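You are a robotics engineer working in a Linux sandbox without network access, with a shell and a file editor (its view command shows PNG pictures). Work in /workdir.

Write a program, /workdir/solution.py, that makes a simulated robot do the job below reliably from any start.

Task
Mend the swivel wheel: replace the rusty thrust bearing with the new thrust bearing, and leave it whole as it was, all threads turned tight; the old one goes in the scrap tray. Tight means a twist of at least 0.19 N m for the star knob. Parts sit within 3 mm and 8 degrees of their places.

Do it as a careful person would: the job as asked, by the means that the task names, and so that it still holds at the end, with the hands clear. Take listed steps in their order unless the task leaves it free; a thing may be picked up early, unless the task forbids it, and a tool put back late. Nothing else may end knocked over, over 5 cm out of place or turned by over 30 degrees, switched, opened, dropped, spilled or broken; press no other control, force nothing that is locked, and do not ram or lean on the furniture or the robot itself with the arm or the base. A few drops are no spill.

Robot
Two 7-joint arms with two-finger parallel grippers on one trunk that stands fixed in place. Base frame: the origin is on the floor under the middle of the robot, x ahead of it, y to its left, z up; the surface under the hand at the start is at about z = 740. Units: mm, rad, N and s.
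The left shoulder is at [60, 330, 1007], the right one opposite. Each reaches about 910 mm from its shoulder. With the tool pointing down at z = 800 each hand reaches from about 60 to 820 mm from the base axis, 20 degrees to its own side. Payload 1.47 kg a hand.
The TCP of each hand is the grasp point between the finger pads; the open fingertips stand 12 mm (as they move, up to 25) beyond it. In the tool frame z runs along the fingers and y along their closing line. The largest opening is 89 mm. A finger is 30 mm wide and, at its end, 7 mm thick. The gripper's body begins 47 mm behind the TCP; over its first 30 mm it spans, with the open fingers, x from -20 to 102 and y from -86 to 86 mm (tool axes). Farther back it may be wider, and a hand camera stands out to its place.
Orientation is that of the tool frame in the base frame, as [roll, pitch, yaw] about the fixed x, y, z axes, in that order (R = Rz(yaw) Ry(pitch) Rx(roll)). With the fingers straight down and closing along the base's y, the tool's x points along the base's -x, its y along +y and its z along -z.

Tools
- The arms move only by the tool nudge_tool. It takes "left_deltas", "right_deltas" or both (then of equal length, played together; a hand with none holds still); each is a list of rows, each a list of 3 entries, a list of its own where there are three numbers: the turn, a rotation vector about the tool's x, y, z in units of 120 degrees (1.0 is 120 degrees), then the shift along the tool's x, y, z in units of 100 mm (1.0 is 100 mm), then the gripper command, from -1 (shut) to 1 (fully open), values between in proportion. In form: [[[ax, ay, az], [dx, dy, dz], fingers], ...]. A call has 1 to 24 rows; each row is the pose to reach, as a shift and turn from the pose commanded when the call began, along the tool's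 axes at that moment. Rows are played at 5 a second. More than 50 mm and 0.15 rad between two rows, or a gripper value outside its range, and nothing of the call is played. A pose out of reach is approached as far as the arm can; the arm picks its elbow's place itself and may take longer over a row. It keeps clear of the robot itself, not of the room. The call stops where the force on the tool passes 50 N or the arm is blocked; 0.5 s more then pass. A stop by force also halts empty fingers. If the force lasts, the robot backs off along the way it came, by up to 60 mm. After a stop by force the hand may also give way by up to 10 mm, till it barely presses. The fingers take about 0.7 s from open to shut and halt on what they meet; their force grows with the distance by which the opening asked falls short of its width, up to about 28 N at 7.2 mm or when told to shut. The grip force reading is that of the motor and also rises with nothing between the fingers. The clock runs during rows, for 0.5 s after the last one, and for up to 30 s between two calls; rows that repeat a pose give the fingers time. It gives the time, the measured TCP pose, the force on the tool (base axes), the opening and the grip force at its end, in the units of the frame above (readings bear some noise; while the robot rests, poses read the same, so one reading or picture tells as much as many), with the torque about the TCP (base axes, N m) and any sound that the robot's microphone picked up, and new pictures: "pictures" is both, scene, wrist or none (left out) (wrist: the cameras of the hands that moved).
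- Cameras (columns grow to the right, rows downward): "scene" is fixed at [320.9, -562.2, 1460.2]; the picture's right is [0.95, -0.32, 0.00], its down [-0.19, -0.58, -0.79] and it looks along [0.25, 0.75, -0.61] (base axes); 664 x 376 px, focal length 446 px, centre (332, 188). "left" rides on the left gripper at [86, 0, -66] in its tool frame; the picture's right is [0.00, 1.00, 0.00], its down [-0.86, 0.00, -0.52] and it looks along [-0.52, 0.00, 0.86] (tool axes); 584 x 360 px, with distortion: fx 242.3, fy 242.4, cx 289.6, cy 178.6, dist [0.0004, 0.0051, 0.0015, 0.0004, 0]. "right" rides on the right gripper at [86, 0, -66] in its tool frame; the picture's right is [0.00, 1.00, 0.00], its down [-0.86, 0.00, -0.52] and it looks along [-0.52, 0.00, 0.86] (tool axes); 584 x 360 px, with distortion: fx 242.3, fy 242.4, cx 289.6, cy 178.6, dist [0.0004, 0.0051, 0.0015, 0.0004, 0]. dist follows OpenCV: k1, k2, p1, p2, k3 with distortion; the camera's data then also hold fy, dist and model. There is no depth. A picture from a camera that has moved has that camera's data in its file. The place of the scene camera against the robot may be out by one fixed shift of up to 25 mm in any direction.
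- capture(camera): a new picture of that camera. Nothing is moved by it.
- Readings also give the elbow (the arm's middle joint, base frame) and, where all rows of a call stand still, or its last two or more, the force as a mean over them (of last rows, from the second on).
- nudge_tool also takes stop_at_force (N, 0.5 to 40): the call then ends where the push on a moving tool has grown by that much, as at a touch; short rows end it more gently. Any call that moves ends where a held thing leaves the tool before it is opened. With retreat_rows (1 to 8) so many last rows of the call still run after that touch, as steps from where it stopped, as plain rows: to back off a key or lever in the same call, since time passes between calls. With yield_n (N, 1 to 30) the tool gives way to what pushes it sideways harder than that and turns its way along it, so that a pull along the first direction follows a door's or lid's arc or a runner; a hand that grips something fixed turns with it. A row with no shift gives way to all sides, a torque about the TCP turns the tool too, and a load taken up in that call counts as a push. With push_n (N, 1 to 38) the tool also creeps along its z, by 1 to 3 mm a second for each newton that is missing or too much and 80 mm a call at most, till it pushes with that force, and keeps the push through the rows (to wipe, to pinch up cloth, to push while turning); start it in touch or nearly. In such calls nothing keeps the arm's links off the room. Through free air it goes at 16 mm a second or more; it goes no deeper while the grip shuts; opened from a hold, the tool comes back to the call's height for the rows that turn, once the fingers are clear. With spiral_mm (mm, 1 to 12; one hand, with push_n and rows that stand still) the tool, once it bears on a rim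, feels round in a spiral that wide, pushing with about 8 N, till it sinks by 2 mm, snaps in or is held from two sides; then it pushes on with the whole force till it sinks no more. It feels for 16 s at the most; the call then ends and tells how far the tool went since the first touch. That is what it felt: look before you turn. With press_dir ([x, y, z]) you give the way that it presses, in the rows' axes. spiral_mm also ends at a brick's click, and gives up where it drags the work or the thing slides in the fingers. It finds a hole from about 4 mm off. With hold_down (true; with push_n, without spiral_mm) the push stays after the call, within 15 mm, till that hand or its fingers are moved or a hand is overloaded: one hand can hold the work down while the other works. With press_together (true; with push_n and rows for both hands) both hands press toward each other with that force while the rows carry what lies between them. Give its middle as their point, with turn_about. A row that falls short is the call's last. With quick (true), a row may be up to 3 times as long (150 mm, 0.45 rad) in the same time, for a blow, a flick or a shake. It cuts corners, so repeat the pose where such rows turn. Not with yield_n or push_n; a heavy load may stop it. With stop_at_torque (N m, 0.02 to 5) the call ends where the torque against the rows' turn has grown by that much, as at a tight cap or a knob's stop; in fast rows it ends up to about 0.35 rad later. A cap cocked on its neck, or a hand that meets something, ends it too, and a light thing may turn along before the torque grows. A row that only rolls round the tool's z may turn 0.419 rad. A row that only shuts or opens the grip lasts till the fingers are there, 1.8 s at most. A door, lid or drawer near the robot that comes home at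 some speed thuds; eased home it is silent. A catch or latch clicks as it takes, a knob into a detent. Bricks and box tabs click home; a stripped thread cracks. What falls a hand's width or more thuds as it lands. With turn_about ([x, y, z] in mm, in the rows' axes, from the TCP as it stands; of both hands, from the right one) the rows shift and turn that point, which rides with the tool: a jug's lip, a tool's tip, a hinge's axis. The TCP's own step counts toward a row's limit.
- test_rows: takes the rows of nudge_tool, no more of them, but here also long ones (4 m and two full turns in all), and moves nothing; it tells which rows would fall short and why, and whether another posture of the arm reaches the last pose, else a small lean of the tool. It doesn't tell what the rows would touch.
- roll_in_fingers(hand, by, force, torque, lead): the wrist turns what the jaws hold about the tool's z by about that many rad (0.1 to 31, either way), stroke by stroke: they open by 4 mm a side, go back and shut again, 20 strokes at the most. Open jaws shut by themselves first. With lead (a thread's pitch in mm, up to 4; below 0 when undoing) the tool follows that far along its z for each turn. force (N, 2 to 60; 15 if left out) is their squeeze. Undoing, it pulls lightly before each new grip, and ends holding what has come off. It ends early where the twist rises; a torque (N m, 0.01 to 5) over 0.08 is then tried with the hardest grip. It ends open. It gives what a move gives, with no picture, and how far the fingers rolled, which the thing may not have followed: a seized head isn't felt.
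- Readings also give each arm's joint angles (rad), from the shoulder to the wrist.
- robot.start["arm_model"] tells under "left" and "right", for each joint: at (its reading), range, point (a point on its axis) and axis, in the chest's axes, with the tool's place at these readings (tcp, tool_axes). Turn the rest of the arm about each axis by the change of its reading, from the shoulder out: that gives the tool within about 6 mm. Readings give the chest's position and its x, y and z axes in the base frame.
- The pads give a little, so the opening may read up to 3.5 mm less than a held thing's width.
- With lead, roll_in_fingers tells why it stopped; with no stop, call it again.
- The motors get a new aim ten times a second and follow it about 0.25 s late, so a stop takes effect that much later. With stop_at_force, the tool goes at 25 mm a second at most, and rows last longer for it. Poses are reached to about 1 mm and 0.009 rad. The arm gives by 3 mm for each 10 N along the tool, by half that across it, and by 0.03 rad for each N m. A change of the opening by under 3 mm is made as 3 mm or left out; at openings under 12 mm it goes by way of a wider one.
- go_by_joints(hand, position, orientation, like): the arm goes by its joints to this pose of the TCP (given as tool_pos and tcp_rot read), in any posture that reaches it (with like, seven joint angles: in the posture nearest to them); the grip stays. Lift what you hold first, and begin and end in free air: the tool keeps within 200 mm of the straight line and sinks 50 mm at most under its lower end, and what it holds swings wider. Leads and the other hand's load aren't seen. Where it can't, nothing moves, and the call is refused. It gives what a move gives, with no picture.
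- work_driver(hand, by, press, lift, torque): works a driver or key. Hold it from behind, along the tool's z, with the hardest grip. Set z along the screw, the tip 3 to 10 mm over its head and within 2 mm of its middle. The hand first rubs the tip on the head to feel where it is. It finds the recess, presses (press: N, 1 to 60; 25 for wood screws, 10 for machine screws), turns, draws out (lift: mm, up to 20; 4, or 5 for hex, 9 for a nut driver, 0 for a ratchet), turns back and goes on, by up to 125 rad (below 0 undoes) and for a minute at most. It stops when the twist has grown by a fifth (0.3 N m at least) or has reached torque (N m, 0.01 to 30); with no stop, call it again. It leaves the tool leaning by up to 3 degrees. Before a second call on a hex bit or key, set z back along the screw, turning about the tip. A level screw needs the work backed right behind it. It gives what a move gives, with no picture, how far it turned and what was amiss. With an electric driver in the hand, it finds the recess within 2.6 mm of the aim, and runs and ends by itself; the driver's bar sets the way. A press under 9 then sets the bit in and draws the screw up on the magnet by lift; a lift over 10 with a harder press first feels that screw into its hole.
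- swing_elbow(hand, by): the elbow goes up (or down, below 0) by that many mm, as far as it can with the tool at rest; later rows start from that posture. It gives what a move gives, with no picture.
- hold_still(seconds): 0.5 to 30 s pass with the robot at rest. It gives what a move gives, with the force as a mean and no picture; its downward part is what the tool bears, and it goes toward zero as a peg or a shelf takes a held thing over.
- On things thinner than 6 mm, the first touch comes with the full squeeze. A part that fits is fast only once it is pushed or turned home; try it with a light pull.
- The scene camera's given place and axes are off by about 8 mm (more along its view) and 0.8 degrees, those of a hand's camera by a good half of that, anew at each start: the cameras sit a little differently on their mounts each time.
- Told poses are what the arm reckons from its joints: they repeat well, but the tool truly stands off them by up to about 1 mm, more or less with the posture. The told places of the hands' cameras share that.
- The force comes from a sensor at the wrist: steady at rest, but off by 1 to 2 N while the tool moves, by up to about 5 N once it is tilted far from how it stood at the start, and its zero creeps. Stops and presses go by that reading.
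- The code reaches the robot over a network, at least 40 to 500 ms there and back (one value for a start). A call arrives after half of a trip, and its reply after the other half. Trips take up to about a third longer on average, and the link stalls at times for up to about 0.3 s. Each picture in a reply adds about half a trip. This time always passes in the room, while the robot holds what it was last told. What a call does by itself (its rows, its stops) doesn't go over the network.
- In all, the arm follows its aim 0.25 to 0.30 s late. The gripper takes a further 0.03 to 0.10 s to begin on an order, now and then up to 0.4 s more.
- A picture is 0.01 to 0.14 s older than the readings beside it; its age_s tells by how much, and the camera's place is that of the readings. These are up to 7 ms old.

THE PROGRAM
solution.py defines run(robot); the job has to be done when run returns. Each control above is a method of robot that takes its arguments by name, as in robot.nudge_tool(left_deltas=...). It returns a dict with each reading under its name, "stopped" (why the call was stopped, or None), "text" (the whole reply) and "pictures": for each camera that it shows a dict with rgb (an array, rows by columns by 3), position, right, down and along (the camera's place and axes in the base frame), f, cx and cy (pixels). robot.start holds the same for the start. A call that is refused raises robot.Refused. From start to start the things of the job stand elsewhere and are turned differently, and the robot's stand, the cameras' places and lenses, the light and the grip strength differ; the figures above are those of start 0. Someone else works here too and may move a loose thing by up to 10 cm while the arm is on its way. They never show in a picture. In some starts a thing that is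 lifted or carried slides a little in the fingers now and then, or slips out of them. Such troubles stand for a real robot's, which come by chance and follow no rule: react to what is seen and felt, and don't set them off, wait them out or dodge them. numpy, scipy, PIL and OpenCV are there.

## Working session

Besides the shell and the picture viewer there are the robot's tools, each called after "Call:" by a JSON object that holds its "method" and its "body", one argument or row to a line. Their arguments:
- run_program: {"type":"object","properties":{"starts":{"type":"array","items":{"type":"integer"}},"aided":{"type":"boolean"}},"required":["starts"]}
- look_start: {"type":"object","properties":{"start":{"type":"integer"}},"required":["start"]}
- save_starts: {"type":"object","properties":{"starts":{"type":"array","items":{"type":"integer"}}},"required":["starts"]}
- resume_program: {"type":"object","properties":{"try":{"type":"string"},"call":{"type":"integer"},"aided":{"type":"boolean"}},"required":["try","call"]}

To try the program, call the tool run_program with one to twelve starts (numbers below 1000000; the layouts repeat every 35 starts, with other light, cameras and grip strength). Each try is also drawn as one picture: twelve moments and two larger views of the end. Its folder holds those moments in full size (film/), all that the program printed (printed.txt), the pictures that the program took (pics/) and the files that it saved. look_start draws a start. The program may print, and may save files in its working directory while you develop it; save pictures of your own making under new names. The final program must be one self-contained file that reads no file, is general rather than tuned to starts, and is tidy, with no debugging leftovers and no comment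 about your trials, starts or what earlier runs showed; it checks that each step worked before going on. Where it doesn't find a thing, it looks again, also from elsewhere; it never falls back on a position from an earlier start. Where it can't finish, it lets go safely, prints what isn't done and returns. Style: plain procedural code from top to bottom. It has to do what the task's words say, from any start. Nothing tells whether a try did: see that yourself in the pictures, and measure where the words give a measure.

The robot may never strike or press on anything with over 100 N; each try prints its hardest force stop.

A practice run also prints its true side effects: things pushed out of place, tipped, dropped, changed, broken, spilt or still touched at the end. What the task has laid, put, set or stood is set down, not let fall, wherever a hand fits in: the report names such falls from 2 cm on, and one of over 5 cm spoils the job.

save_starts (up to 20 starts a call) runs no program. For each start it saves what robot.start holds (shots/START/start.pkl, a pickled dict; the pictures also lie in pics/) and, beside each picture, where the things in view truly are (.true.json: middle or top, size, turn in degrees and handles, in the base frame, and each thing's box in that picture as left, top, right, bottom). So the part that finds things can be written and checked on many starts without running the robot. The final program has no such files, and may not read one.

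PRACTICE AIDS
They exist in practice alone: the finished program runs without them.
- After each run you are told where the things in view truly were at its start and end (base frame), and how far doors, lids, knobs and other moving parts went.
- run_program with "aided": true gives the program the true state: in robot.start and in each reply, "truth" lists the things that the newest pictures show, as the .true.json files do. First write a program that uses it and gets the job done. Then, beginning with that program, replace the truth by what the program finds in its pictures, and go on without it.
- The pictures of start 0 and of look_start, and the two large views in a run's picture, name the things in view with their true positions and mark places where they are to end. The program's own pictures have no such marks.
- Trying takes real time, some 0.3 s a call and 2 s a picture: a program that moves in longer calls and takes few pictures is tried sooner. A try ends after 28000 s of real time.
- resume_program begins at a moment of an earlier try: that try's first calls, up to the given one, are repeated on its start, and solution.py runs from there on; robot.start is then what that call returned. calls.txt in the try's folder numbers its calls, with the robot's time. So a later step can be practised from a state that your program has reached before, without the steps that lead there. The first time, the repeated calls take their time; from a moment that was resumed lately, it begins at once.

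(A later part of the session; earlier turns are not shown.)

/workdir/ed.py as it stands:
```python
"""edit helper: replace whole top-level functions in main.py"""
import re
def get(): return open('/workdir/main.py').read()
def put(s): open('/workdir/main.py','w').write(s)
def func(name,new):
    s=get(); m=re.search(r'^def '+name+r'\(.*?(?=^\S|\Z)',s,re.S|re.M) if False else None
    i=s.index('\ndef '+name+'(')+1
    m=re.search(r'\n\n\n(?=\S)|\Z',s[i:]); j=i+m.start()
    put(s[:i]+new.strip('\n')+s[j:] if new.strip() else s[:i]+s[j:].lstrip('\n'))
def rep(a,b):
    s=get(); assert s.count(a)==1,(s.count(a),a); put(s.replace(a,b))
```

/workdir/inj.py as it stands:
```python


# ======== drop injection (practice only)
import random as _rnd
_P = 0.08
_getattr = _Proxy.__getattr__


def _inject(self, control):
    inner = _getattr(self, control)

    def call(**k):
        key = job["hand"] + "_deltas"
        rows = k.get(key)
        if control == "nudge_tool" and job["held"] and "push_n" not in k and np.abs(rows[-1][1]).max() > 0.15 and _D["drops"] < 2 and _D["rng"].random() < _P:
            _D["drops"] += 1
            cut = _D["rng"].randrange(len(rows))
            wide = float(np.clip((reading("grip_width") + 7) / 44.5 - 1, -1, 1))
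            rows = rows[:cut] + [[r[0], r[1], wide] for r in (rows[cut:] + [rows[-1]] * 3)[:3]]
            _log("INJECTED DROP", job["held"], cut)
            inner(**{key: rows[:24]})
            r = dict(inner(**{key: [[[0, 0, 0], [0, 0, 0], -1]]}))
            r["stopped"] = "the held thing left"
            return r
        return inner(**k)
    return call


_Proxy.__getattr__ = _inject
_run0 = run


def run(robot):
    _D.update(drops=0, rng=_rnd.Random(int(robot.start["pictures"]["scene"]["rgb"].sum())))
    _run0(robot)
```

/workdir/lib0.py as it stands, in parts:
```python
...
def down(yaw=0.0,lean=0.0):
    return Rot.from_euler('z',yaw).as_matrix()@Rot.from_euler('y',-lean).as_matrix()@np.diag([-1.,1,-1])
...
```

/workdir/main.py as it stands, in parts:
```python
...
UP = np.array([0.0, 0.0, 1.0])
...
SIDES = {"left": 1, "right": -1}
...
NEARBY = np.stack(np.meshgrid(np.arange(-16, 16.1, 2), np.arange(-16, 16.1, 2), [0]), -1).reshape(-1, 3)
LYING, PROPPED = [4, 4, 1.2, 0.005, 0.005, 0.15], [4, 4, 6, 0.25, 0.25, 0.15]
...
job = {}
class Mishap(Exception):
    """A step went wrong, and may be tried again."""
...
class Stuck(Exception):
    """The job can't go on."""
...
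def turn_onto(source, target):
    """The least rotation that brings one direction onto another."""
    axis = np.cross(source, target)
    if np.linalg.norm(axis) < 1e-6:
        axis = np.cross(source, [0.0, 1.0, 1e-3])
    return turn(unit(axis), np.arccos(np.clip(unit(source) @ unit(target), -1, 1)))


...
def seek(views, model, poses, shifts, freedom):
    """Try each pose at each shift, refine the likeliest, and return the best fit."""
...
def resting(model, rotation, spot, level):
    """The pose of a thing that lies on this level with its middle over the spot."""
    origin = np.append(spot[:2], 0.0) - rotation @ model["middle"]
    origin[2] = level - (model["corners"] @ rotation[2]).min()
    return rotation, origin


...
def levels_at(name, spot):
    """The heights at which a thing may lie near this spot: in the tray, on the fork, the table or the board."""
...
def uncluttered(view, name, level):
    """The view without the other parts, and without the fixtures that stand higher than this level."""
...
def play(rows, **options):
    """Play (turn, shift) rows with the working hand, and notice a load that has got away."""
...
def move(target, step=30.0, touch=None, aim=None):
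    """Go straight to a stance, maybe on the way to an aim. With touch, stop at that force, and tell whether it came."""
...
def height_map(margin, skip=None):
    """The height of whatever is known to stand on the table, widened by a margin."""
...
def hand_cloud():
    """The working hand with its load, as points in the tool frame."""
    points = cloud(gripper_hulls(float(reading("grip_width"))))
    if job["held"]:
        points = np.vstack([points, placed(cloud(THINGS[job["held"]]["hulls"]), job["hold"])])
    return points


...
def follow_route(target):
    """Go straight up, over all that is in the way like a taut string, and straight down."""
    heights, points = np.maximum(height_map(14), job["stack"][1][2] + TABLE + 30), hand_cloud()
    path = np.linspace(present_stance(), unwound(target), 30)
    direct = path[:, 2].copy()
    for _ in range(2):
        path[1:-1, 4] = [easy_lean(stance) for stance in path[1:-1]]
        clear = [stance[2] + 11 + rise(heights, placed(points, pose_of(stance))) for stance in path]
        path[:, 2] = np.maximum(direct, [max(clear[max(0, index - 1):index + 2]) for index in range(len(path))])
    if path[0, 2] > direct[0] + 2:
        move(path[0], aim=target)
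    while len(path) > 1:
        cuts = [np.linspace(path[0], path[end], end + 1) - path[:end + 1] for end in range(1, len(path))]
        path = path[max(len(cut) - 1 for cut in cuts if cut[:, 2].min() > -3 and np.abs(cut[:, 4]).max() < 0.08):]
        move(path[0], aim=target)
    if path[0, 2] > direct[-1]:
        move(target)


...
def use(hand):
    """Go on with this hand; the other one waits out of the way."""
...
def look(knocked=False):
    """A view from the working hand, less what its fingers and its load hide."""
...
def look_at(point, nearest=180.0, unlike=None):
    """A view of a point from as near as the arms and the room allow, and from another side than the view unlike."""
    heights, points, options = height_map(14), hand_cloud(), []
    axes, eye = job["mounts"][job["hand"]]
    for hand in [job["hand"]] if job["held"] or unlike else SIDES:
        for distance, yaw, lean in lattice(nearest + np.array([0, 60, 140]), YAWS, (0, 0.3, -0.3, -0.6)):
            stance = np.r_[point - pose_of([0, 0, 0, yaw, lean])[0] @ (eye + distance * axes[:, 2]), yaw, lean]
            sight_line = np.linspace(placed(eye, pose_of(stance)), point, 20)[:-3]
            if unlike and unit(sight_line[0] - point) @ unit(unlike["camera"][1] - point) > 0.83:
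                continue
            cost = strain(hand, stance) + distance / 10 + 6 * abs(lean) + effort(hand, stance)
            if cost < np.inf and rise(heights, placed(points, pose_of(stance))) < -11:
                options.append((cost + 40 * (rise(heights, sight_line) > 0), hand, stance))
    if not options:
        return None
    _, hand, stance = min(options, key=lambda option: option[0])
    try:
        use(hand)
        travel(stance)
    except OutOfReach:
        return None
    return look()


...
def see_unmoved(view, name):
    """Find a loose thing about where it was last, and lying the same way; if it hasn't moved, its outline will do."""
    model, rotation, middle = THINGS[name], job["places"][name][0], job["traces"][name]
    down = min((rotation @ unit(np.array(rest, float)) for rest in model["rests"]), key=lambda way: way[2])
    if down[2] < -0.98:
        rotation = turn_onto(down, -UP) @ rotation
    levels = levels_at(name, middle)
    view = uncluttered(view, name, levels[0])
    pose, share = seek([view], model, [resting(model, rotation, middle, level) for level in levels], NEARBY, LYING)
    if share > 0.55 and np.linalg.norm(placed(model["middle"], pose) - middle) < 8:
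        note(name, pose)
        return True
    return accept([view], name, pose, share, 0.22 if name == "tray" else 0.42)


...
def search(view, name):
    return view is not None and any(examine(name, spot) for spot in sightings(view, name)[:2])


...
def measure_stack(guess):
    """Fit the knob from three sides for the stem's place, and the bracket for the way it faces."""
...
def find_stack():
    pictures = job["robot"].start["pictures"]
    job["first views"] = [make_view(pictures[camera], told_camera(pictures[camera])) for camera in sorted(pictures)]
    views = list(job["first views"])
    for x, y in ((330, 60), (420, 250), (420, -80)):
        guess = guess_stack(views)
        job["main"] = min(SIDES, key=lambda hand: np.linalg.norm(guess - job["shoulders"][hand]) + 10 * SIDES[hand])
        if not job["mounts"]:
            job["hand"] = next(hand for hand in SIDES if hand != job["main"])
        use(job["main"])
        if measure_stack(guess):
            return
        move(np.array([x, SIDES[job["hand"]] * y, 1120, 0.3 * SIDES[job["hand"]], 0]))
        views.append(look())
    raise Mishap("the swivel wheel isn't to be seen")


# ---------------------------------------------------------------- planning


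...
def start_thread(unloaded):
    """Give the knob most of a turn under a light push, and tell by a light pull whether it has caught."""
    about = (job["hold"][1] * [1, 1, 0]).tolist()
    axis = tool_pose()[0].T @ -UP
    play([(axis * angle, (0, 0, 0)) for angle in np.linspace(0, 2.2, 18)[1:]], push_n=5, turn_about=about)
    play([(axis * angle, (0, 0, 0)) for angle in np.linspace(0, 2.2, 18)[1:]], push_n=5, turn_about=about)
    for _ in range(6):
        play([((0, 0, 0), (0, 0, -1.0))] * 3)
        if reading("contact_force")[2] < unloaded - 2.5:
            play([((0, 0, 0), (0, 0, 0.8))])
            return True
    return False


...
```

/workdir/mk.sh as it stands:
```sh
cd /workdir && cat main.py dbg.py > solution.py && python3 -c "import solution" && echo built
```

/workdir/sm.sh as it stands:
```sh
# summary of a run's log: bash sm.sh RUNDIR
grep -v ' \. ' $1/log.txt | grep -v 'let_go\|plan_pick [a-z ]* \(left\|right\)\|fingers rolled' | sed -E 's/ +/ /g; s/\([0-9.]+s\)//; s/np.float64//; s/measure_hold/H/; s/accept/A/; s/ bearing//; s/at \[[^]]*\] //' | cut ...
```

```bash
cd /workdir && for s in 0 4; do grep -v ' \. ' runs/022_start$s/log.txt | awk '$1>30' | sed -E 's/ +/ /g; s/\([0-9.]+s\)//' | cut -c1-170; echo; done
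```

```text
 31 54.7 = note new bearing at [594.2 264.9 759.8] tilt 0 ERR [0.2 0.9 1.8] ttilt 0 [0.72] 
 31 54.7 = accept new bearing True x2 share 0.72 col 0.55 
 31 54.7 pick ('new bearing', 'table')
 31 54.7 = plan_pick new bearing left [594.2 276.5 782.6 y-270 l-0.95] w 39.0 () 
 33 60.8 = note new bearing at [594.2 265.4 759.3] tilt 0 ERR [0.2 1.4 1.3] ttilt 0 [0.84] 
 33 60.8 = plan_pick new bearing left [594.2 277.0 782.1 y-270 l-0.95] w 39.0 () 
 38 70.5 = measure_hold new bearing [0.74, 0.74, 0.8] mid [-10.5 0.1 21.9] up 0.62 at [594.2 265.2 800.6] tilt 0 ERR [0.2 1.2 2.6] ttilt 0 
 38 70.5 put ('new bearing', 'table')
 42 77.3 = measure_hold new bearing [0.68, 0.6, 0.66] mid [-10.7 0.1 21.8] up 0.62 at [389.8 99.5 806.8] tilt 90 ERR [-0.2 -1.5 1.8] ttilt 90 
 45 83.3 let_go 
 45 83.3 = note new bearing at [390.2 99.1 761.1] tilt 90 ERR [ 0.2 -1.9 1.1] ttilt 91 [] 
 48 88.2 = note new bearing at [393.6 100.6 761.2] tilt 90 ERR [-0.4 -1.4 1.2] ttilt 90 [0.6] 
 48 88.2 pick ('new bearing', 'table')
 48 88.2 = plan_pick new bearing left [393.6 100.6 776.9 y-183 l0.00] w 11.0 () 
 50 93.8 = note new bearing at [393.6 102.1 760.8] tilt 90 ERR [-0.4 0.1 0.8] ttilt 90 [0.67] 
 50 93.8 = plan_pick new bearing left [393.6 102.1 776.4 y-181 l0.00] w 11.0 () 
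 55 102.6 = measure_hold new bearing [0.53, 0.54, 0.61] mid [ 0.4 0.3 14. ] up 0.00 at [393.8 102.7 802.6] tilt 90 ERR [-3.2 -0.3 16.6] ttilt 90 
 55 102.6 put ('new bearing', 'table')
 57 105.1 = measure_hold new bearing [0.48, 0.61, 0.64] mid [ 0.4 0.3 27.2] up 0.00 at [389.6 99.7 792.6] tilt 90 ERR [-3.4 -0.3 3.6] ttilt 90 
 60 110.9 let_go 
 60 110.9 = note new bearing at [390.5 100. 762.1] tilt 90 ERR [-3.5 0. 3.1] ttilt 90 [] 
 63 115.7 = note new bearing at [395. 100.4 760.9] tilt 90 ERR [1. 0.4 1.9] ttilt 90 [0.66] 
 63 115.7 transfer ('new bearing', 'table')
 63 115.7 pick ('new bearing', 'table')
 63 115.7 = plan_pick new bearing left [395.2 86.8 771.8 y-269 l0.60] w 39.0 () 
 66 122.3 = note new bearing at [394.1 99.7 760.3] tilt 90 ERR [ 0.1 -0.3 1.3] ttilt 90 [0.64] 
 66 122.3 = plan_pick new bearing left [393.9 86.1 771.2 y89 l0.60] w 39.0 () 
 71 132.0 = measure_hold new bearing [0.65, 0.63, 0.69] mid [-4.5 0.2 15.9] up -0.96 at [393.9 99.5 800.1] tilt 90 ERR [-0.1 -0.5 1.1] ttilt 90 
 71 132.0 put ('new bearing', 'table')
 76 140.8 = measure_hold new bearing [0.8, 0.79, 0.87] mid [-3.2 0. 15.1] up -0.96 at [390.3 99.4 792.9] tilt 0 ERR [0.3 1.4 2.9] ttilt 1 
 79 145.2 let_go 
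 79 145.2 = note new bearing at [390.6 99.7 757.6] tilt 0 ERR [0.6 0.7 2.6] ttilt 1 [] 
 82 150.1 = note new bearing at [390.8 99.2 747.4] tilt 0 ERR [0.8 0.2 1.4] ttilt 0 [0.81] 
 82 150.1 = accept new bearing True x1 share 0.81 col 0.85 
 82 150.1 withdraw 

 35 59.7 = note new bearing at [492.3 185.5 759.3] tilt 0 ERR [-0.7 -0.5 1.3] ttilt 0 [0.63] 
 35 59.7 = accept new bearing True x2 share 0.63 col 0.65 
 35 59.7 pick ('new bearing', 'table')
 35 59.7 = plan_pick new bearing left [495.3 196.6 782.1 y75 l-0.95] w 39.0 () 
 41 73.3 = note new bearing at [492.7 186.5 759.3] tilt 0 ERR [-0.3 0.5 1.3] ttilt 0 [0.82] 
 41 73.3 = plan_pick new bearing left [495.7 197.7 782.1 y75 l-0.95] w 39.0 () 
 46 83.5 = measure_hold new bearing [0.8, 0.79, 0.84] mid [-11.3 -0. 21.6] up 0.62 at [493.2 186.4 799.4] tilt 0 ERR [-0.8 0.4 1.4] ttilt 0 
 46 83.5 put ('new bearing', 'table')
 50 90.4 = measure_hold new bearing [0.56, 0.55, 0.65] mid [-11.7 -0.1 21.2] up 0.62 at [389.7 99.5 805.8] tilt 90 ERR [-1.3 -2.5 1.8] ttilt 90 
 53 96.4 let_go 
 53 96.4 = note new bearing at [389.9 99.6 760.8] tilt 90 ERR [-1.1 -2.4 0.8] ttilt 90 [] 
 56 101.3 = note new bearing at [385.1 102.6 760.7] tilt 90 ERR [-0.9 -0.4 0.7] ttilt 90 [0.77] 
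 56 101.3 pick ('new bearing', 'table')
 56 101.3 = plan_pick new bearing left [395.4 99.7 773.9 y-196 l0.45] w 10.8 () 
 58 106.3 = note new bearing at [384.6 102.8 760.7] tilt 90 ERR [-1.4 -0.2 0.7] ttilt 90 [0.57] 
 58 106.3 = plan_pick new bearing right [379.9 103.7 780.1 y-191 l-0.45] w 10.8 () 
 58 106.3 = plan_pick new bearing right [379.9 103.7 780.1 y-191 l-0.45] w 10.8 () 
 59 111.5 calibrate right
 65 119.2 = calibrate [ 87. 0.2 -68.5] 
 68 127.9 = note new bearing at [385.5 105.2 760.5] tilt 90 ERR [-0.5 2.2 0.5] ttilt 90 [0.57] 
 68 127.9 = plan_pick new bearing right [385.5 105.2 776.1 y-195 l0.00] w 10.8 (2,) 
 68 127.9 = plan_pick new bearing right [385.5 105.2 776.1 y-195 l0.00] w 10.8 () 
 68 127.9 = plan_pick new bearing right [385.5 105.2 776.1 y-195 l0.00] w 10.8 (2,) 
 68 127.9 = plan_pick new bearing right [385.5 105.2 776.1 y-195 l0.00] w 10.8 () 
 70 131.4 = note new bearing at [385.9 103.8 761. ] tilt 90 ERR [-0.1 0.8 1. ] ttilt 90 [0.66] 
 70 131.4 = plan_pick new bearing right [390.1 102.6 783.0 y-195 l-0.15] w 10.8 () 
 75 140.3 = measure_hold new bearing [0.3, 0.36, 0.38] mid [-8. 0.2 20.8] up 0.00 at [386.1 103.3 801.7] tilt 90 ERR [0.1 0.3 1.7] ttilt 90 
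 75 140.3 put ('new bearing', 'table')
 78 144.0 = measure_hold new bearing [0.43, 0.49, 0.47] mid [-8. 0.1 20.8] up 0.00 at [389.3 100.2 805.9] tilt 90 ERR [0.3 0.2 0.9] ttilt 90 
 81 150.0 let_go 
 81 150.0 = note new bearing at [390.6 100.6 761.3] tilt 90 ERR [0.6 0.6 1.3] ttilt 90 [] 
 84 155.2 = accept new bearing False x1 share 0.33 col 0.19 at [406.2 88.7 760.6] tilt 90 ERR [-15.8 -2.3 0.6] ttilt 90 
 84 155.2 find ('new bearing',)
 88 160.5 = note new bearing at [422.5 92.3 760.6] tilt 90 ERR [0.5 1.3 0.6] ttilt 90 [0.33, 0.63] 
 88 160.5 = accept new bearing True x1 share 0.63 col 0.26 
 90 164.9 = note new bearing at [422.4 91.9 760.2] tilt 90 ERR [0.4 0.9 0.2] ttilt 90 [0.62] 
 90 164.9 = accept new bearing True x2 share 0.62 col 0.27 
 90 164.9 transfer ('new bearing', 'table')
 90 164.9 pick ('new bearing', 'table')
 90 164.9 = plan_pick new bearing right [420.4 85.0 774.2 y74 l0.30] w 39.0 () 
 95 176.2 = note new bearing at [422.8 93.1 760.2] tilt 90 ERR [0.8 2.1 0.2] ttilt 90 [0.57] 
 95 176.2 = plan_pick new bearing right [421.0 86.2 775.7 y75 l0.30] w 39.0 () 
100 185.8 = measure_hold new bearing [0.49, 0.6, 0.68] mid [-2.5 -0.3 17.3] up -1.27 at [422.4 92.7 799.2] tilt 90 ERR [0.4 1.7 0.2] ttilt 87 
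100 185.8 put ('new bearing', 'table')
105 194.7 = measure_hold new bearing [0.59, 0.6, 0.69] mid [-0.5 -0. 16.1] up -1.27 at [390.4 99.7 797.4] tilt 13 ERR [-0.6 0.7 1.4] ttilt 9 
108 199.5 let_go 
108 199.5 = note new bearing at [390.2 100. 759.1] tilt 13 ERR [-0.8 1. 1.1] ttilt 10 [] 
111 204.4 = note new bearing at [388.4 102.6 750.8] tilt 13 ERR [-1.6 3.6 4.8] ttilt 0 [0.54] 
111 204.4 = accept new bearing True x1 share 0.54 col 0.77 
111 204.4 withdraw 
```

```bash
cd /workdir && cat > p4.py <<'E'
from ed import *
rep('''    if down[2] < -0.98:
        rotation = turn_onto(down, -UP) @ rotation
    levels = levels_at(name, middle)
    view = uncluttered(view, name, levels[0])
    pose, share = seek([view], model, [resting(model, rotation, middle, level) for level in levels], NEARBY, LYING)
''','''    ways = [turn_onto(down, -UP) @ rotation] + ([rotation] if down[2] > -0.98 else [])
    levels = levels_at(name, middle)
    view = uncluttered(view, name, levels[0])
    pose, share = seek([view], model, [resting(model, way, middle, level) for way in ways for level in levels], NEARBY, LYING)
''')
E
python3 p4.py && cp main.py main_v7.py && cat main.py dbg.py inj.py > solution.py && python3 -c "import solution"
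```

```text
(no output)
```

Call:
{"method": "run_program", "body": {
  "starts": [141,143,153,162,145,146,151,154,155,157,160,164],
  "aided": true
}}

```text
start 141: the program ran to its end; ended at 922 s after 324 calls; force stops 0; side effects: none; picture: runs/023_start141/film.png
truly, at the start (base frame, mm): new thrust bearing middle [505.0, 0.0, 758.0], turned -109.0 degrees; swivel bracket middle [575.0, 15.0, 898.0], turned -90.0 degrees; height collar middle [575.0, 0.0, 925.0], turned -90.0 degrees; star knob middle [575.0, 0.0, 945.0], turned -90.0 degrees; rusty thrust bearing middle [575.0, 0.0, 871.0], turned -90.0 degrees; scrap top [575.0, -225.0, 756.0], turned -90.0 degrees; swivel wheel fork middle [575.0, -32.0, 848.0], turned -90.0 degrees; scrap tray middle [575.0, -225.0, 766.0], turned -90.0 degrees
truly, at the end (base frame, mm): new thrust bearing middle [575.0, 0.0, 871.0], turned 149.0 degrees; swivel bracket middle [575.0, 15.0, 898.0], turned -90.0 degrees; height collar middle [575.0, 0.0, 925.0], turned -74.0 degrees; star knob middle [575.0, 0.0, 945.0], turned 47.0 degrees; rusty thrust bearing middle [578.0, -228.0, 762.0], turned 75.0 degrees; scrap top [575.0, -225.0, 756.0], turned -90.0 degrees
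Trying again: the knob slipped out of the fingers.
Trying again: the new bearing slipped out of the fingers.
The new bearing is in, the knob is tight, and the rusty bearing is in the tray.

start 143: the program ran to its end; ended at 749 s after 225 calls; force stops 0; side effects: none; picture: runs/023_start143/film.png
truly, at the start (base frame, mm): new thrust bearing middle [575.0, 171.0, 758.0], turned -127.0 degrees; swivel bracket middle [575.0, 115.0, 898.0], turned -90.0 degrees; height collar middle [575.0, 100.0, 925.0], turned -90.0 degrees; star knob middle [575.0, 100.0, 945.0], turned -90.0 degrees; rusty thrust bearing middle [575.0, 100.0, 871.0], turned -90.0 degrees; scrap top [575.0, -125.0, 756.0], turned -90.0 degrees; swivel wheel fork middle [575.0, 68.0, 848.0], turned -90.0 degrees; scrap tray middle [575.0, -125.0, 766.0], turned -90.0 degrees
truly, at the end (base frame, mm): new thrust bearing middle [575.0, 100.0, 871.0], turned -129.0 degrees; swivel bracket middle [575.0, 114.0, 898.0], turned -90.0 degrees; height collar middle [575.0, 100.0, 925.0], turned -104.0 degrees; star knob middle [575.0, 100.0, 945.0], turned 146.0 degrees; rusty thrust bearing middle [573.0, -126.0, 762.0], turned -105.0 degrees; scrap top [575.0, -125.0, 756.0], turned -90.0 degrees
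Trying again: the new bearing slipped out of the fingers.
The new bearing is in, the knob is tight, and the rusty bearing is in the tray.

start 153: the program ran to its end; ended at 790 s after 266 calls; force stops 0; side effects: none; picture: runs/023_start153/film.png
truly, at the start (base frame, mm): new thrust bearing middle [500.0, -62.0, 758.0], turned -32.0 degrees; swivel bracket middle [575.0, 15.0, 898.0], turned -90.0 degrees; height collar middle [575.0, 0.0, 925.0], turned -90.0 degrees; star knob middle [575.0, 0.0, 945.0], turned -90.0 degrees; rusty thrust bearing middle [575.0, 0.0, 871.0], turned -90.0 degrees; scrap top [575.0, -225.0, 756.0], turned -90.0 degrees; swivel wheel fork middle [575.0, -32.0, 848.0], turned -90.0 degrees; scrap tray middle [575.0, -225.0, 766.0], turned -90.0 degrees
truly, at the end (base frame, mm): new thrust bearing middle [575.0, 0.0, 871.0], turned -50.0 degrees; swivel bracket middle [576.0, 15.0, 898.0], turned -93.0 degrees; height collar middle [575.0, 0.0, 925.0], turned -90.0 degrees; star knob middle [575.0, 0.0, 945.0], turned 61.0 degrees; rusty thrust bearing middle [576.0, -226.0, 762.0], turned 44.0 degrees; scrap top [575.0, -225.0, 756.0], turned -90.0 degrees
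Trying again: the rusty bearing slipped out of the fingers.
Trying again: the bracket slipped out of the fingers.
Trying again: the knob sticks.
The new bearing is in, the knob is tight, and the rusty bearing is in the tray.

start 162: the program ran to its end; ended at 779 s after 269 calls; force stops 0; side effects: none; picture: runs/023_start162/film.png
truly, at the start (base frame, mm): new thrust bearing middle [583.0, 113.0, 758.0], turned 152.0 degrees; swivel bracket middle [675.0, 165.0, 898.0], turned -90.0 degrees; height collar middle [675.0, 150.0, 925.0], turned -90.0 degrees; star knob middle [675.0, 150.0, 945.0], turned -90.0 degrees; rusty thrust bearing middle [675.0, 150.0, 871.0], turned -90.0 degrees; scrap top [675.0, -75.0, 756.0], turned -90.0 degrees
truly, at the end (base frame, mm): new thrust bearing middle [675.0, 150.0, 871.0], turned 151.0 degrees; swivel bracket middle [675.0, 164.0, 898.0], turned -91.0 degrees; height collar middle [675.0, 149.0, 925.0], turned 115.0 degrees; star knob middle [675.0, 150.0, 945.0], turned -61.0 degrees; rusty thrust bearing middle [672.0, -78.0, 762.0], turned -105.0 degrees; scrap top [675.0, -75.0, 756.0], turned -90.0 degrees
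Trying again: the collar slipped out of the fingers.
Trying again: the collar slipped out of the fingers.
The new bearing is in, the knob is tight, and the rusty bearing is in the tray.

start 145: the program ran to its end; ended at 775 s after 264 calls; force stops 0; side effects: none; picture: runs/023_start145/film.png
truly, at the start (base frame, mm): new thrust bearing middle [516.0, 201.0, 758.0], turned 131.0 degrees; swivel bracket middle [625.0, 65.0, 898.0], turned -90.0 degrees; height collar middle [625.0, 50.0, 925.0], turned -90.0 degrees; star knob middle [625.0, 50.0, 945.0], turned -90.0 degrees; rusty thrust bearing middle [625.0, 50.0, 871.0], turned -90.0 degrees; scrap top [625.0, -175.0, 756.0], turned -90.0 degrees
truly, at the end (base frame, mm): new thrust bearing middle [625.0, 50.0, 871.0], turned 129.0 degrees; swivel bracket middle [626.0, 64.0, 898.0], turned -91.0 degrees; height collar middle [625.0, 50.0, 925.0], turned -106.0 degrees; star knob middle [625.0, 50.0, 945.0], turned 145.0 degrees; rusty thrust bearing middle [626.0, -176.0, 762.0], turned -122.0 degrees; scrap top [625.0, -175.0, 756.0], turned -90.0 degrees
Trying again: the rusty bearing slipped out of the fingers.
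Trying again: the new bearing slipped out of the fingers.
The new bearing is in, the knob is tight, and the rusty bearing is in the tray.

start 146: the program ran to its end; ended at 755 s after 258 calls; force stops 0; side effects: none; picture: runs/023_start146/film.png
truly, at the start (base frame, mm): new thrust bearing middle [610.0, 85.0, 758.0], turned -63.0 degrees; swivel bracket middle [575.0, -35.0, 898.0], turned -90.0 degrees; height collar middle [575.0, -50.0, 925.0], turned -90.0 degrees; star knob middle [575.0, -50.0, 945.0], turned -90.0 degrees; rusty thrust bearing middle [575.0, -50.0, 871.0], turned -90.0 degrees; scrap top [575.0, -275.0, 756.0], turned -90.0 degrees
truly, at the end (base frame, mm): new thrust bearing middle [575.0, -50.0, 871.0], turned -65.0 degrees; swivel bracket middle [575.0, -36.0, 898.0], turned -89.0 degrees; height collar middle [575.0, -50.0, 925.0], turned -87.0 degrees; star knob middle [575.0, -50.0, 945.0], turned 57.0 degrees; rusty thrust bearing middle [577.0, -276.0, 762.0], turned -74.0 degrees; scrap top [575.0, -275.0, 756.0], turned -90.0 degrees
Trying again: the rusty bearing slipped out of the fingers.
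Trying again: the rusty bearing slipped out of the fingers.
The new bearing is in, the knob is tight, and the rusty bearing is in the tray.

start 151: the program ran to its end; ended at 796 s after 274 calls; force stops 0; side effects: none; picture: runs/023_start151/film.png
truly, at the start (base frame, mm): new thrust bearing middle [517.0, 56.0, 758.0], turned -85.0 degrees; swivel bracket middle [625.0, 15.0, 898.0], turned -90.0 degrees; height collar middle [625.0, 0.0, 925.0], turned -90.0 degrees; star knob middle [625.0, 0.0, 945.0], turned -90.0 degrees; rusty thrust bearing middle [625.0, 0.0, 871.0], turned -90.0 degrees; scrap top [625.0, -225.0, 756.0], turned -90.0 degrees; swivel wheel fork middle [625.0, -32.0, 848.0], turned -90.0 degrees
truly, at the end (base frame, mm): new thrust bearing middle [625.0, 1.0, 871.0], turned -91.0 degrees; swivel bracket middle [626.0, 15.0, 898.0], turned -91.0 degrees; height collar middle [625.0, 0.0, 925.0], turned -89.0 degrees; star knob middle [625.0, 0.0, 945.0], turned -121.0 degrees; rusty thrust bearing middle [626.0, -225.0, 762.0], turned -86.0 degrees; scrap top [625.0, -225.0, 756.0], turned -90.0 degrees
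Trying again: the rusty bearing slipped out of the fingers.
Trying again: the rusty bearing slipped out of the fingers.
Trying again: the knob sticks.
The new bearing is in, the knob is tight, and the rusty bearing is in the tray.

start 154: the program ran to its end; ended at 844 s after 245 calls; force stops 0; side effects: none; picture: runs/023_start154/film.png
truly, at the start (base frame, mm): new thrust bearing middle [479.0, 252.0, 758.0], turned -125.0 degrees; swivel bracket middle [575.0, 65.0, 898.0], turned -90.0 degrees; height collar middle [575.0, 50.0, 925.0], turned -90.0 degrees; star knob middle [575.0, 50.0, 945.0], turned -90.0 degrees; rusty thrust bearing middle [575.0, 50.0, 871.0], turned -90.0 degrees; scrap top [575.0, -175.0, 756.0], turned -90.0 degrees; swivel wheel fork middle [575.0, 18.0, 848.0], turned -90.0 degrees
truly, at the end (base frame, mm): new thrust bearing middle [574.0, 50.0, 871.0], turned -127.0 degrees; swivel bracket middle [575.0, 64.0, 898.0], turned -90.0 degrees; height collar middle [574.0, 50.0, 925.0], turned -79.0 degrees; star knob middle [575.0, 50.0, 945.0], turned -145.0 degrees; rusty thrust bearing middle [575.0, -176.0, 762.0], turned -105.0 degrees; scrap top [575.0, -175.0, 756.0], turned -90.0 degrees
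Trying again: the knob slipped out of the fingers.
Trying again: the new bearing slipped out of the fingers.
The new bearing is in, the knob is tight, and the rusty bearing is in the tray.

start 155: the program ran to its end; ended at 781 s after 272 calls; force stops 0; side effects: none; picture: runs/023_start155/film.png
truly, at the start (base frame, mm): new thrust bearing middle [559.0, 235.0, 758.0], turned -29.0 degrees; swivel bracket middle [575.0, 65.0, 898.0], turned -90.0 degrees; height collar middle [575.0, 50.0, 925.0], turned -90.0 degrees; star knob middle [575.0, 50.0, 945.0], turned -90.0 degrees; rusty thrust bearing middle [575.0, 50.0, 871.0], turned -90.0 degrees; scrap top [575.0, -175.0, 756.0], turned -90.0 degrees; swivel wheel fork middle [575.0, 18.0, 848.0], turned -90.0 degrees
truly, at the end (base frame, mm): new thrust bearing middle [575.0, 50.0, 871.0], turned -29.0 degrees; swivel bracket middle [575.0, 64.0, 898.0], turned -89.0 degrees; height collar middle [575.0, 50.0, 925.0], turned -89.0 degrees; star knob middle [575.0, 50.0, 945.0], turned -39.0 degrees; rusty thrust bearing middle [577.0, -174.0, 762.0], turned -120.0 degrees; scrap top [575.0, -175.0, 756.0], turned -90.0 degrees
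Trying again: the rusty bearing slipped out of the fingers.
Trying again: the rusty bearing slipped out of the fingers.
The new bearing is in, the knob is tight, and the rusty bearing is in the tray.

start 157: the program ran to its end; ended at 852 s after 278 calls; force stops 0; side effects: none; picture: runs/023_start157/film.png
truly, at the start (base frame, mm): new thrust bearing middle [602.0, 323.0, 758.0], turned -72.0 degrees; swivel bracket middle [575.0, 165.0, 898.0], turned -90.0 degrees; height collar middle [575.0, 150.0, 925.0], turned -90.0 degrees; star knob middle [575.0, 150.0, 945.0], turned -90.0 degrees; rusty thrust bearing middle [575.0, 150.0, 871.0], turned -90.0 degrees; scrap top [575.0, -75.0, 756.0], turned -90.0 degrees; swivel wheel fork middle [575.0, 118.0, 848.0], turned -90.0 degrees; scrap tray middle [575.0, -75.0, 766.0], turned -90.0 degrees
truly, at the end (base frame, mm): new thrust bearing middle [575.0, 150.0, 871.0], turned -75.0 degrees; swivel bracket middle [575.0, 164.0, 898.0], turned -91.0 degrees; height collar middle [575.0, 150.0, 925.0], turned -92.0 degrees; star knob middle [575.0, 150.0, 945.0], turned -27.0 degrees; rusty thrust bearing middle [573.0, -77.0, 762.0], turned -90.0 degrees; scrap top [575.0, -75.0, 756.0], turned -90.0 degrees
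Trying again: the knob slipped out of the fingers.
Trying again: the new bearing slipped out of the fingers.
The new bearing is in, the knob is tight, and the rusty bearing is in the tray.

start 160: the program ran to its end; ended at 777 s after 236 calls; force stops 0; side effects: none; picture: runs/023_start160/film.png
truly, at the start (base frame, mm): new thrust bearing middle [532.0, 321.0, 758.0], turned -149.0 degrees; swivel bracket middle [575.0, 115.0, 898.0], turned -90.0 degrees; height collar middle [575.0, 100.0, 925.0], turned -90.0 degrees; star knob middle [575.0, 100.0, 945.0], turned -90.0 degrees; rusty thrust bearing middle [575.0, 100.0, 871.0], turned -90.0 degrees; scrap top [575.0, -125.0, 756.0], turned -90.0 degrees; swivel wheel fork middle [575.0, 68.0, 848.0], turned -90.0 degrees; scrap tray middle [575.0, -125.0, 766.0], turned -90.0 degrees
truly, at the end (base frame, mm): new thrust bearing middle [575.0, 100.0, 871.0], turned -149.0 degrees; swivel bracket middle [575.0, 114.0, 898.0], turned -90.0 degrees; height collar middle [575.0, 100.0, 925.0], turned -95.0 degrees; star knob middle [575.0, 100.0, 945.0], turned -141.0 degrees; rusty thrust bearing middle [572.0, -127.0, 762.0], turned -90.0 degrees; scrap top [575.0, -125.0, 756.0], turned -90.0 degrees
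Trying again: the collar slipped out of the fingers.
Trying again: the fingers missed the knob.
The new bearing is in, the knob is tight, and the rusty bearing is in the tray.

start 164: the program ran to its end; ended at 915 s after 300 calls; force stops 0; side effects: none; picture: runs/023_start164/film.png
truly, at the start (base frame, mm): new thrust bearing middle [551.0, 193.0, 758.0], turned 15.0 degrees; swivel bracket middle [625.0, 65.0, 898.0], turned -90.0 degrees; height collar middle [625.0, 50.0, 925.0], turned -90.0 degrees; star knob middle [625.0, 50.0, 945.0], turned -90.0 degrees; rusty thrust bearing middle [625.0, 50.0, 871.0], turned -90.0 degrees; scrap top [625.0, -175.0, 756.0], turned -90.0 degrees; swivel wheel fork middle [625.0, 18.0, 848.0], turned -90.0 degrees
truly, at the end (base frame, mm): new thrust bearing middle [625.0, 50.0, 871.0], turned 17.0 degrees; swivel bracket middle [625.0, 64.0, 898.0], turned -89.0 degrees; height collar middle [625.0, 49.0, 925.0], turned -91.0 degrees; star knob middle [625.0, 50.0, 945.0], turned -37.0 degrees; rusty thrust bearing middle [624.0, -176.0, 762.0], turned -119.0 degrees; scrap top [625.0, -175.0, 756.0], turned -90.0 degrees
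Trying again: the bracket slipped out of the fingers.
The elbow stays as it is: go_by_joints was refused: it found no way there; nothing moved.
The new bearing is in, the knob is tight, and the rusty bearing is in the tray.
```

```bash
cd /workdir; for s in 151 153; do grep -B22 -A12 "!! put the knob sticks" runs/023_start$s/log.txt | sed -E 's/ +/ /g; s/ q \[[^]]*\]//; s/\([0-9.]+s\)//' | cut -c1-190; echo; done
```

```text
239 600.1 . r 13 [573.6 0.1 980.8 y296 l-0.00] w 43.7 F [-0.2 0.3 -0.7] Tz -0.01 
240 601.5 . r 4 [599.8 -0.4 987.5 y320 l-0.00] w 43.7 F [-0.4 0.2 -0.5] Tz 0.00 
241 603.0 . r 4 [626.5 -0.8 989.4 y345 l0.00] w 43.7 F [ 0.1 0.1 -0.6] Tz -0.01 
242 603.9 . r 1 {'pictures': 'wrist'} [626.4 -1.0 988.9 y344 l0.00] w 43.7 F [ 0. 0.4 -0.9] Tz -0.01 
242 603.9 = measure_hold knob [0.74, 0.83, 0.86] mid [ 0.9 -0.2 13.3] up -0.00 at [626.6 -0.7 969.5] tilt 0 ERR [1.6 0.3 0.5] ttilt 1 
243 605.8 . r 1 [625.8 0.4 985.7 y344 l0.00] w 43.7 F [ 0.1 0.3 -0.6] Tz 0.00 
244 606.7 . r 1 {'stop_at_force': 4} [627.3 -0.5 983.3 y344 l0.00] w 43.7 F [ 0. 0.4 -0.8] Tz 0.00 
245 608.7 . r 9 {'stop_at_force': 3} [625.8 0.1 975.3 y344 l-0.00] w 43.7 F [ 0.9 0.2 -1.5] Tz 0.02 STOP stopped in row 7 (right hand): the force on the tool changed by as much as was asked;
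245 608.7 start_thread 
246 612.8 . r 17 {'push_n': 5, 'turn_about': [0.9318498812742037, -0.22323624376400034, 0.0]} [624.2 -0.1 974.7 y218 l-0.01] w 43.7 F [-3. -1.3 5.1] Tz 0.03 
247 616.8 . r 17 {'push_n': 5, 'turn_about': [0.9318498812742037, -0.22323624376400034, 0.0]} [625.0 1.8 974.0 y92 l-0.00] w 43.7 F [0.4 0.4 5.3] Tz 0.03 
248 618.0 . r 3 [624.9 1.7 974.0 y92 l-0.00] w 43.7 F [1.1 1. 4.3] Tz 0.03 
249 619.3 . r 3 [624.8 1.7 974.0 y92 l-0.00] w 43.7 F [1.1 1. 3. ] Tz 0.01 
250 620.6 . r 3 [624.5 1.6 974.1 y92 l-0.00] w 43.7 F [0.8 1.4 2.9] Tz 0.01 
251 621.8 . r 3 [624.8 1.2 974.1 y92 l-0.00] w 43.7 F [0.2 1.9 2.4] Tz 0.01 
252 623.0 . r 3 [624.7 1.2 974.1 y92 l-0.00] w 43.7 F [0.5 1.7 0.2] Tz 0.01 
253 624.3 . r 3 [624.8 1.3 974.1 y92 l-0.00] w 43.7 F [ 0.3 1.1 -2.3] Tz 0.01 
253 624.3 = start_thread False 
254 625.6 . r 3 {'stop_at_force': 10} [625.8 0.6 974.1 y92 l0.00] w 43.7 F [-0.2 -0.1 -3.8] Tz -0.01 STOP stopped in row 3 (right hand): the force on the tool changed by as much as was asked
254 625.6 let_go 
254 625.6 = note knob at [624.9 -0.6 954.7] tilt 0 ERR [-0.1 -0.6 -0.3] ttilt 0 [] 
255 626.6 . r 1 [624.7 1.3 974.3 y92 l-0.00] w 57.3 F [-0.2 0.6 -0.1] Tz -0.01 
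255 626.6 !! put the knob sticks
255 626.6 back_off 
255 626.6 let_go 
256 627.7 . r 1 [624.7 1.3 974.2 y92 l-0.00] w 71.3 F [-0.1 0.6 -0.3] Tz 0.00 
257 629.3 . r 5 {'stop_at_force': 10} [625.5 0.6 994.6 y92 l-0.00] w 71.3 F [-0.2 0.4 0. ] Tz -0.01 
257 629.3 find ('knob',)
258 630.8 . r 3 [625.3 -35.7 1045.1 y90 l0.30] w 71.3 F [-0.2 1.2 -0.3] Tz -0.01 
259 631.7 . r 1 {'pictures': 'wrist'} [625.7 -37.4 1044.9 y90 l0.30] w 71.3 F [ 0. 0.3 -0.2] Tz 0.00 
259 631.7 = note knob at [624.2 0. 954.3] tilt 0 ERR [-0.8 0. -0.7] ttilt 0 [0.34, 0.33, 0.85] 
259 631.7 = accept knob True x1 share 0.85 col 0.80 
259 631.7 tighten 
259 631.7 transfer ('knob', 'stem')
260 636.2 . r 17 [625.3 -6.2 1007.9 y190 l-0.00] w 64.4 F [ 0.3 0.7 -0.3] Tz -0.01 

232 595.9 . r 1 [391.3 -1.6 816.4 y346 l0.00] w 43.7 F [ 0.2 0.5 -0.8] Tz 0.01 
233 598.2 . r 8 [542.3 2.0 990.9 y347 l0.00] w 43.7 F [ 0.3 0.7 -0.9] Tz 0.01 
234 599.3 . r 2 [575.5 0.1 993.6 y347 l0.00] w 43.7 F [ 0. 0.7 -0.2] Tz 0.03 
235 600.1 . r 1 {'pictures': 'wrist'} [575.0 0.3 992.8 y347 l0.00] w 43.7 F [ 0. 0.7 -0.6] Tz 0.03 
235 600.1 = measure_hold knob [0.72, 0.81, 0.8] mid [-0.1 -0.2 15.3] up -0.00 at [574. -0.3 971.4] tilt 0 ERR [ 1. -1.3 -0.6] ttilt 0 
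236 602.1 . r 1 [575.2 0.7 988.2 y347 l-0.01] w 43.7 F [-0.1 0.5 -0.5] Tz 0.02 
237 603.0 . r 1 {'stop_at_force': 4} [575.1 0.7 987.1 y347 l-0.01] w 43.7 F [ 0.2 0.7 -0.5] Tz 0.02 
238 605.3 . r 10 {'stop_at_force': 3} [575.4 0.2 976.5 y347 l0.01] w 43.7 F [ 1.1 1. -2.4] Tz 0.02 STOP stopped in row 8 (right hand): the force on the tool changed by as much as was asked; 
238 605.3 start_thread 
239 609.4 . r 17 {'push_n': 5, 'turn_about': [-0.10297319428606123, -0.20263932817349747, 0.0]} [573.6 -0.4 975.7 y221 l0.01] w 43.7 F [-4.7 -3. 5.3] Tz 0.06 
240 613.4 . r 17 {'push_n': 5, 'turn_about': [-0.10297319428606123, -0.20263932817349747, 0.0]} [575.0 1.6 975.4 y95 l0.01] w 43.7 F [0. 0.3 4.7] Tz 0.06 
241 614.7 . r 3 [575.1 1.7 975.3 y95 l0.01] w 43.7 F [0.2 0.5 3.5] Tz 0.04 
242 616.0 . r 3 [574.7 1.3 975.4 y95 l0.01] w 43.7 F [1. 1.3 2.6] Tz 0.06 
243 617.4 . r 3 [574.8 1.2 975.4 y95 l0.01] w 43.7 F [1.2 1.5 2.4] Tz 0.05 
244 618.7 . r 3 [574.7 0.8 975.5 y95 l0.02] w 43.7 F [1.3 1.8 2.1] Tz 0.05 
245 620.0 . r 3 [574.9 0.6 975.5 y95 l0.02] w 43.7 F [ 0.8 1.8 -0.2] Tz 0.04 
246 621.3 . r 3 [575.0 0.4 975.6 y95 l0.02] w 43.7 F [ 0.7 1.4 -2.8] Tz 0.04 
246 621.3 = start_thread False 
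247 622.6 . r 4 {'stop_at_force': 10} [575.0 0.5 975.5 y95 l0.02] w 43.7 F [ 0.4 1.3 -5.2] Tz 0.03 STOP stopped in row 3 (right hand): the force on the tool changed by as much as was asked; 
247 622.6 let_go 
247 622.6 = note knob at [576.2 1.3 954.2] tilt 1 ERR [ 1.2 2.3 -0.8] ttilt 1 [] 
248 623.8 . r 1 [574.6 -0.1 976.3 y95 l0.01] w 57.7 F [ 0.1 0.4 -0.2] Tz 0.02 
248 623.8 !! put the knob sticks
248 623.8 back_off 
248 623.8 let_go 
249 624.8 . r 1 [574.6 0.0 976.1 y95 l0.01] w 71.8 F [ 0.1 0.6 -0.1] Tz 0.02 
250 626.7 . r 5 {'stop_at_force': 10} [574.7 -0.1 996.4 y95 l0.01] w 71.8 F [-0.1 0.9 -0.2] Tz 0.02 
250 626.7 find ('knob',)
251 628.1 . r 2 [574.3 -14.3 1048.2 y90 l0.00] w 71.8 F [ 0.2 0.3 -0.4] Tz 0.01 
252 629.0 . r 1 {'pictures': 'wrist'} [574.2 -14.2 1048.3 y90 l0.00] w 71.8 F [ 0.1 0.7 -0.5] Tz 0.02 
252 629.0 = note knob at [575.8 1.1 955.5] tilt 0 ERR [0.8 2.1 0.5] ttilt 1 [0.25, 0.41, 0.91] 
252 629.0 = accept knob True x1 share 0.91 col 0.77 
252 629.0 tighten 
252 629.0 transfer ('knob', 'stem')
253 633.8 . r 18 [574.6 -0.3 1001.7 y213 l0.00] w 63.6 F [ 0.2 0.3 -0.5] Tz 0.02 
```

```bash
cd /workdir && grep -B9 -A3 "!! pick the fingers missed" runs/023_start160/log.txt | sed -E 's/ +/ /g; s/ q \[[^]]*\]//; s/\([0-9.]+s\)//' | cut -c1-170; bash sm.sh runs/023_start160 150 | grep -A6 "fingers missed"; echo; grep -B4 -A4 REFUSED runs/023_start164/log.txt | sed -E 's/ +/ /g' | cut -c1-200
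```

```text
180 525.6 . l 6 [448.0 100.5 909.6 y181 l0.00] w 63.9 F [-0.1 0.1 0.1] Tz 0.00 
181 526.5 . l 1 [434.4 99.7 896.0 y181 l-0.00] w 63.9 F [-0.1 -0.1 0.2] Tz 0.00 
182 528.1 . l 3 [391.0 100.8 818.0 y180 l-0.00] w 63.9 F [0. 0.1 0.1] Tz 0.00 
183 529.0 . l 1 {'pictures': 'wrist'} [391.2 100.8 818.3 y180 l-0.00] w 63.9 F [ 0. -0.1 0.4] Tz 0.00 
183 529.0 = note knob at [389.7 100.8 753.4] tilt 0 ERR [-1.3 0.8 0.4] ttilt 0 [0.81] 
183 529.0 = plan_pick knob left [389.8 100.9 774.1 y-179 l0.00] w 45.5 () 
184 531.0 . l 1 [389.0 101.2 813.9 y181 l-0.00] w 63.9 F [ 0.1 -0.3 0.3] Tz 0.00 
185 533.7 . l 10 {'stop_at_force': 7} [389.9 100.6 773.8 y181 l0.00] w 63.9 F [-0.1 -0.3 -0.1] Tz 0.00 
186 535.1 . l 1 [390.1 100.5 774.0 y181 l0.00] w 0.0 F [-0.1 -0.3 -0.1] Tz 0.00 
186 535.1 !! pick the fingers missed the knob
186 535.1 back_off 
186 535.1 let_go 
187 536.5 . l 1 [390.1 100.5 774.0 y181 l0.00] w 44.4 F [ 0. -0.1 -0.1] Tz 0.00 
186 535.1 !! pick the fingers missed the knob
186 535.1 back_off 
188 538.4 find ('knob',)
193 545.1 = note knob tilt 0 ERR [-0.3 1.9 0.6] ttilt 0 [0.84] 
193 545.1 = A knob True x1 share 0.84 col 0.81 
195 550.9 = note knob tilt 0 ERR [-0. 2. 0.8] ttilt 0 [0.84] 
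195 550.9 = A knob True x2 share 0.84 col 0.85 

192 544.0 = measure_hold bracket [0.42, 0.42, 0.48] mid [-13.5 -0.7 17.7] up 0.62 at [437.5 154.1 795.2] tilt 90 ERR [ 1.5 -0.9 -4.8] ttilt 90 (0.3s)
192 544.0 put ('bracket', 'stem')
193 545.4 . l 1 [433.3 143.9 831.2 y243 l-0.95] w 61.3 F [-1.5 1. -1.3] q [-1.7 -0.4 2.5 2.2 -0.7 1.1] Tz -0.20 
194 549.2 . l 15 [299.0 400.4 1148.7 y243 l-0.95] w 61.3 F [-1.6 1.1 -1.8] q [-1.8 1.1 2.9 2.5 -1.1 2.3] Tz -0.19 
194 549.2 REFUSED go_by_joints it found no way there; nothing moved
195 555.0 . l 24 [300.6 400.0 1150.0 y115 l-0.33] w 61.3 F [-2. -0.3 -3.9] q [-1.5 1.6 2.8 2.1 -0.7 2.3] Tz 0.06 
196 558.4 . l 13 [299.7 399.8 1150.1 y46 l-0.00] w 61.3 F [-1.2 0.5 -2.9] q [-1.1 1.5 2.8 1.9 -0.7 2.7] Tz 0.00 
197 562.6 . l 17 [602.7 63.5 988.9 y-0 l0.62] w 61.3 F [-3.3 0.6 -3.2] q [-0.5 1.7 2.1 2. -2.1 2. ] Tz -0.05 
198 563.6 . l 1 [604.6 65.1 986.8 y0 l0.62] w 61.3 F [-3.4 0.7 -3.1] q [-0.5 1.7 2.1 2. -2.1 1.9] Tz -0.06 
```

```bash
cd /workdir && cat > p5.py <<'E'
from ed import *
rep('''    play([(axis * angle, (0, 0, 0)) for angle in np.linspace(0, 2.2, 18)[1:]], push_n=5, turn_about=about)
    play([(axis * angle, (0, 0, 0)) for angle in np.linspace(0, 2.2, 18)[1:]], push_n=5, turn_about=about)
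    for _ in range(6):
''','''    for _ in range(2):
        play([(axis * angle, (0, 0, 0)) for angle in np.linspace(0, 2.2, 18)[1:]], push_n=5, turn_about=about)
    for _ in range(9):
''')
rep('''    heights, points, options = height_map(14), hand_cloud(), []
''','''    use(job["hand"])
    heights, points, options = height_map(14), hand_cloud(), []
''')
rep('''        use(job["main"])
        if measure_stack(guess):
            return
        move(np.array([x, SIDES[job["hand"]] * y, 1120, 0.3 * SIDES[job["hand"]], 0]))
        views.append(look())
    raise Mishap("the swivel wheel isn't to be seen")
''','''        use(job["main"])
        try:
            if measure_stack(guess):
                return
        except OutOfReach as mishap:
            print(f"Trying again: {mishap}.")
        move(np.array([x, SIDES[job["hand"]] * y, 1120, 0.3 * SIDES[job["hand"]], 0]))
        views.append(look())
    raise Stuck("the swivel wheel isn't to be seen")
''')
E
python3 p5.py && bash mk.sh; grep -l "crack" runs/0[12]*/log.txt; python3 - <<'E'
import glob,re
T=[];Y=[]
for f in sorted(glob.glob('/workdir/runs/01[89]*/log.txt')+glob.glob('/workdir/runs/02[03]*/log.txt')):
    L=open(f).read().split('\n')
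    for i,l in enumerate(L):
        if l.rstrip().endswith('feels_tight'):
            tz=[]
            for m in L[i+1:]:
                if '= feels_tight' in m: break
                x=re.search(r'Tz (-?[\d.]+)',m)
                if x: tz.append(float(x.group(1)))
            T.append((round(max(tz)-tz[0],2),len(tz),'True' in m))
print(len(T),sorted(T))
E
awk 'length>130' main.py | wc -l; awk 'length>120' main.py | wc -l; python3 -m pyflakes main.py 2>&1 | head
```

```text
built
44 [(0.3, 5, True), (0.31, 5, True), (0.31, 5, True), (0.31, 6, True), (0.32, 5, True), (0.32, 5, True), (0.33, 4, True), (0.33, 5, True), (0.33, 5, True), (0.33, 5, True), (0.33, 5, True), (0.33, 5, True), (0.33, 5, True), (0.33, 5, True), (0.33, 5, True), (0.33, 5, True), (0.33, 5, True), (0.33, 5, True), (0.33, 6, True), (0.34, 5, True), (0.34, 5, True), (0.34, 5, True), (0.34, 5, True), (0.34, 5, True), (0.34, 5, True), (0.34, 5, True), (0.34, 5, True), (0.34, 5, True), (0.34, 5, True), (0.34, 5, True), (0.34, 5, True), (0.34, 5, True), (0.35, 5, True), (0.35, 5, True), (0.35, 5, True), (0.35, 5, True), (0.35, 5, True), (0.35, 5, True), (0.35, 5, True), (0.35, 5, True), (0.36, 5, True), (0.36, 5, True), (0.36, 5, True), (0.67, 5, True)]
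6
25
python3.13: No module named pyflakes
```

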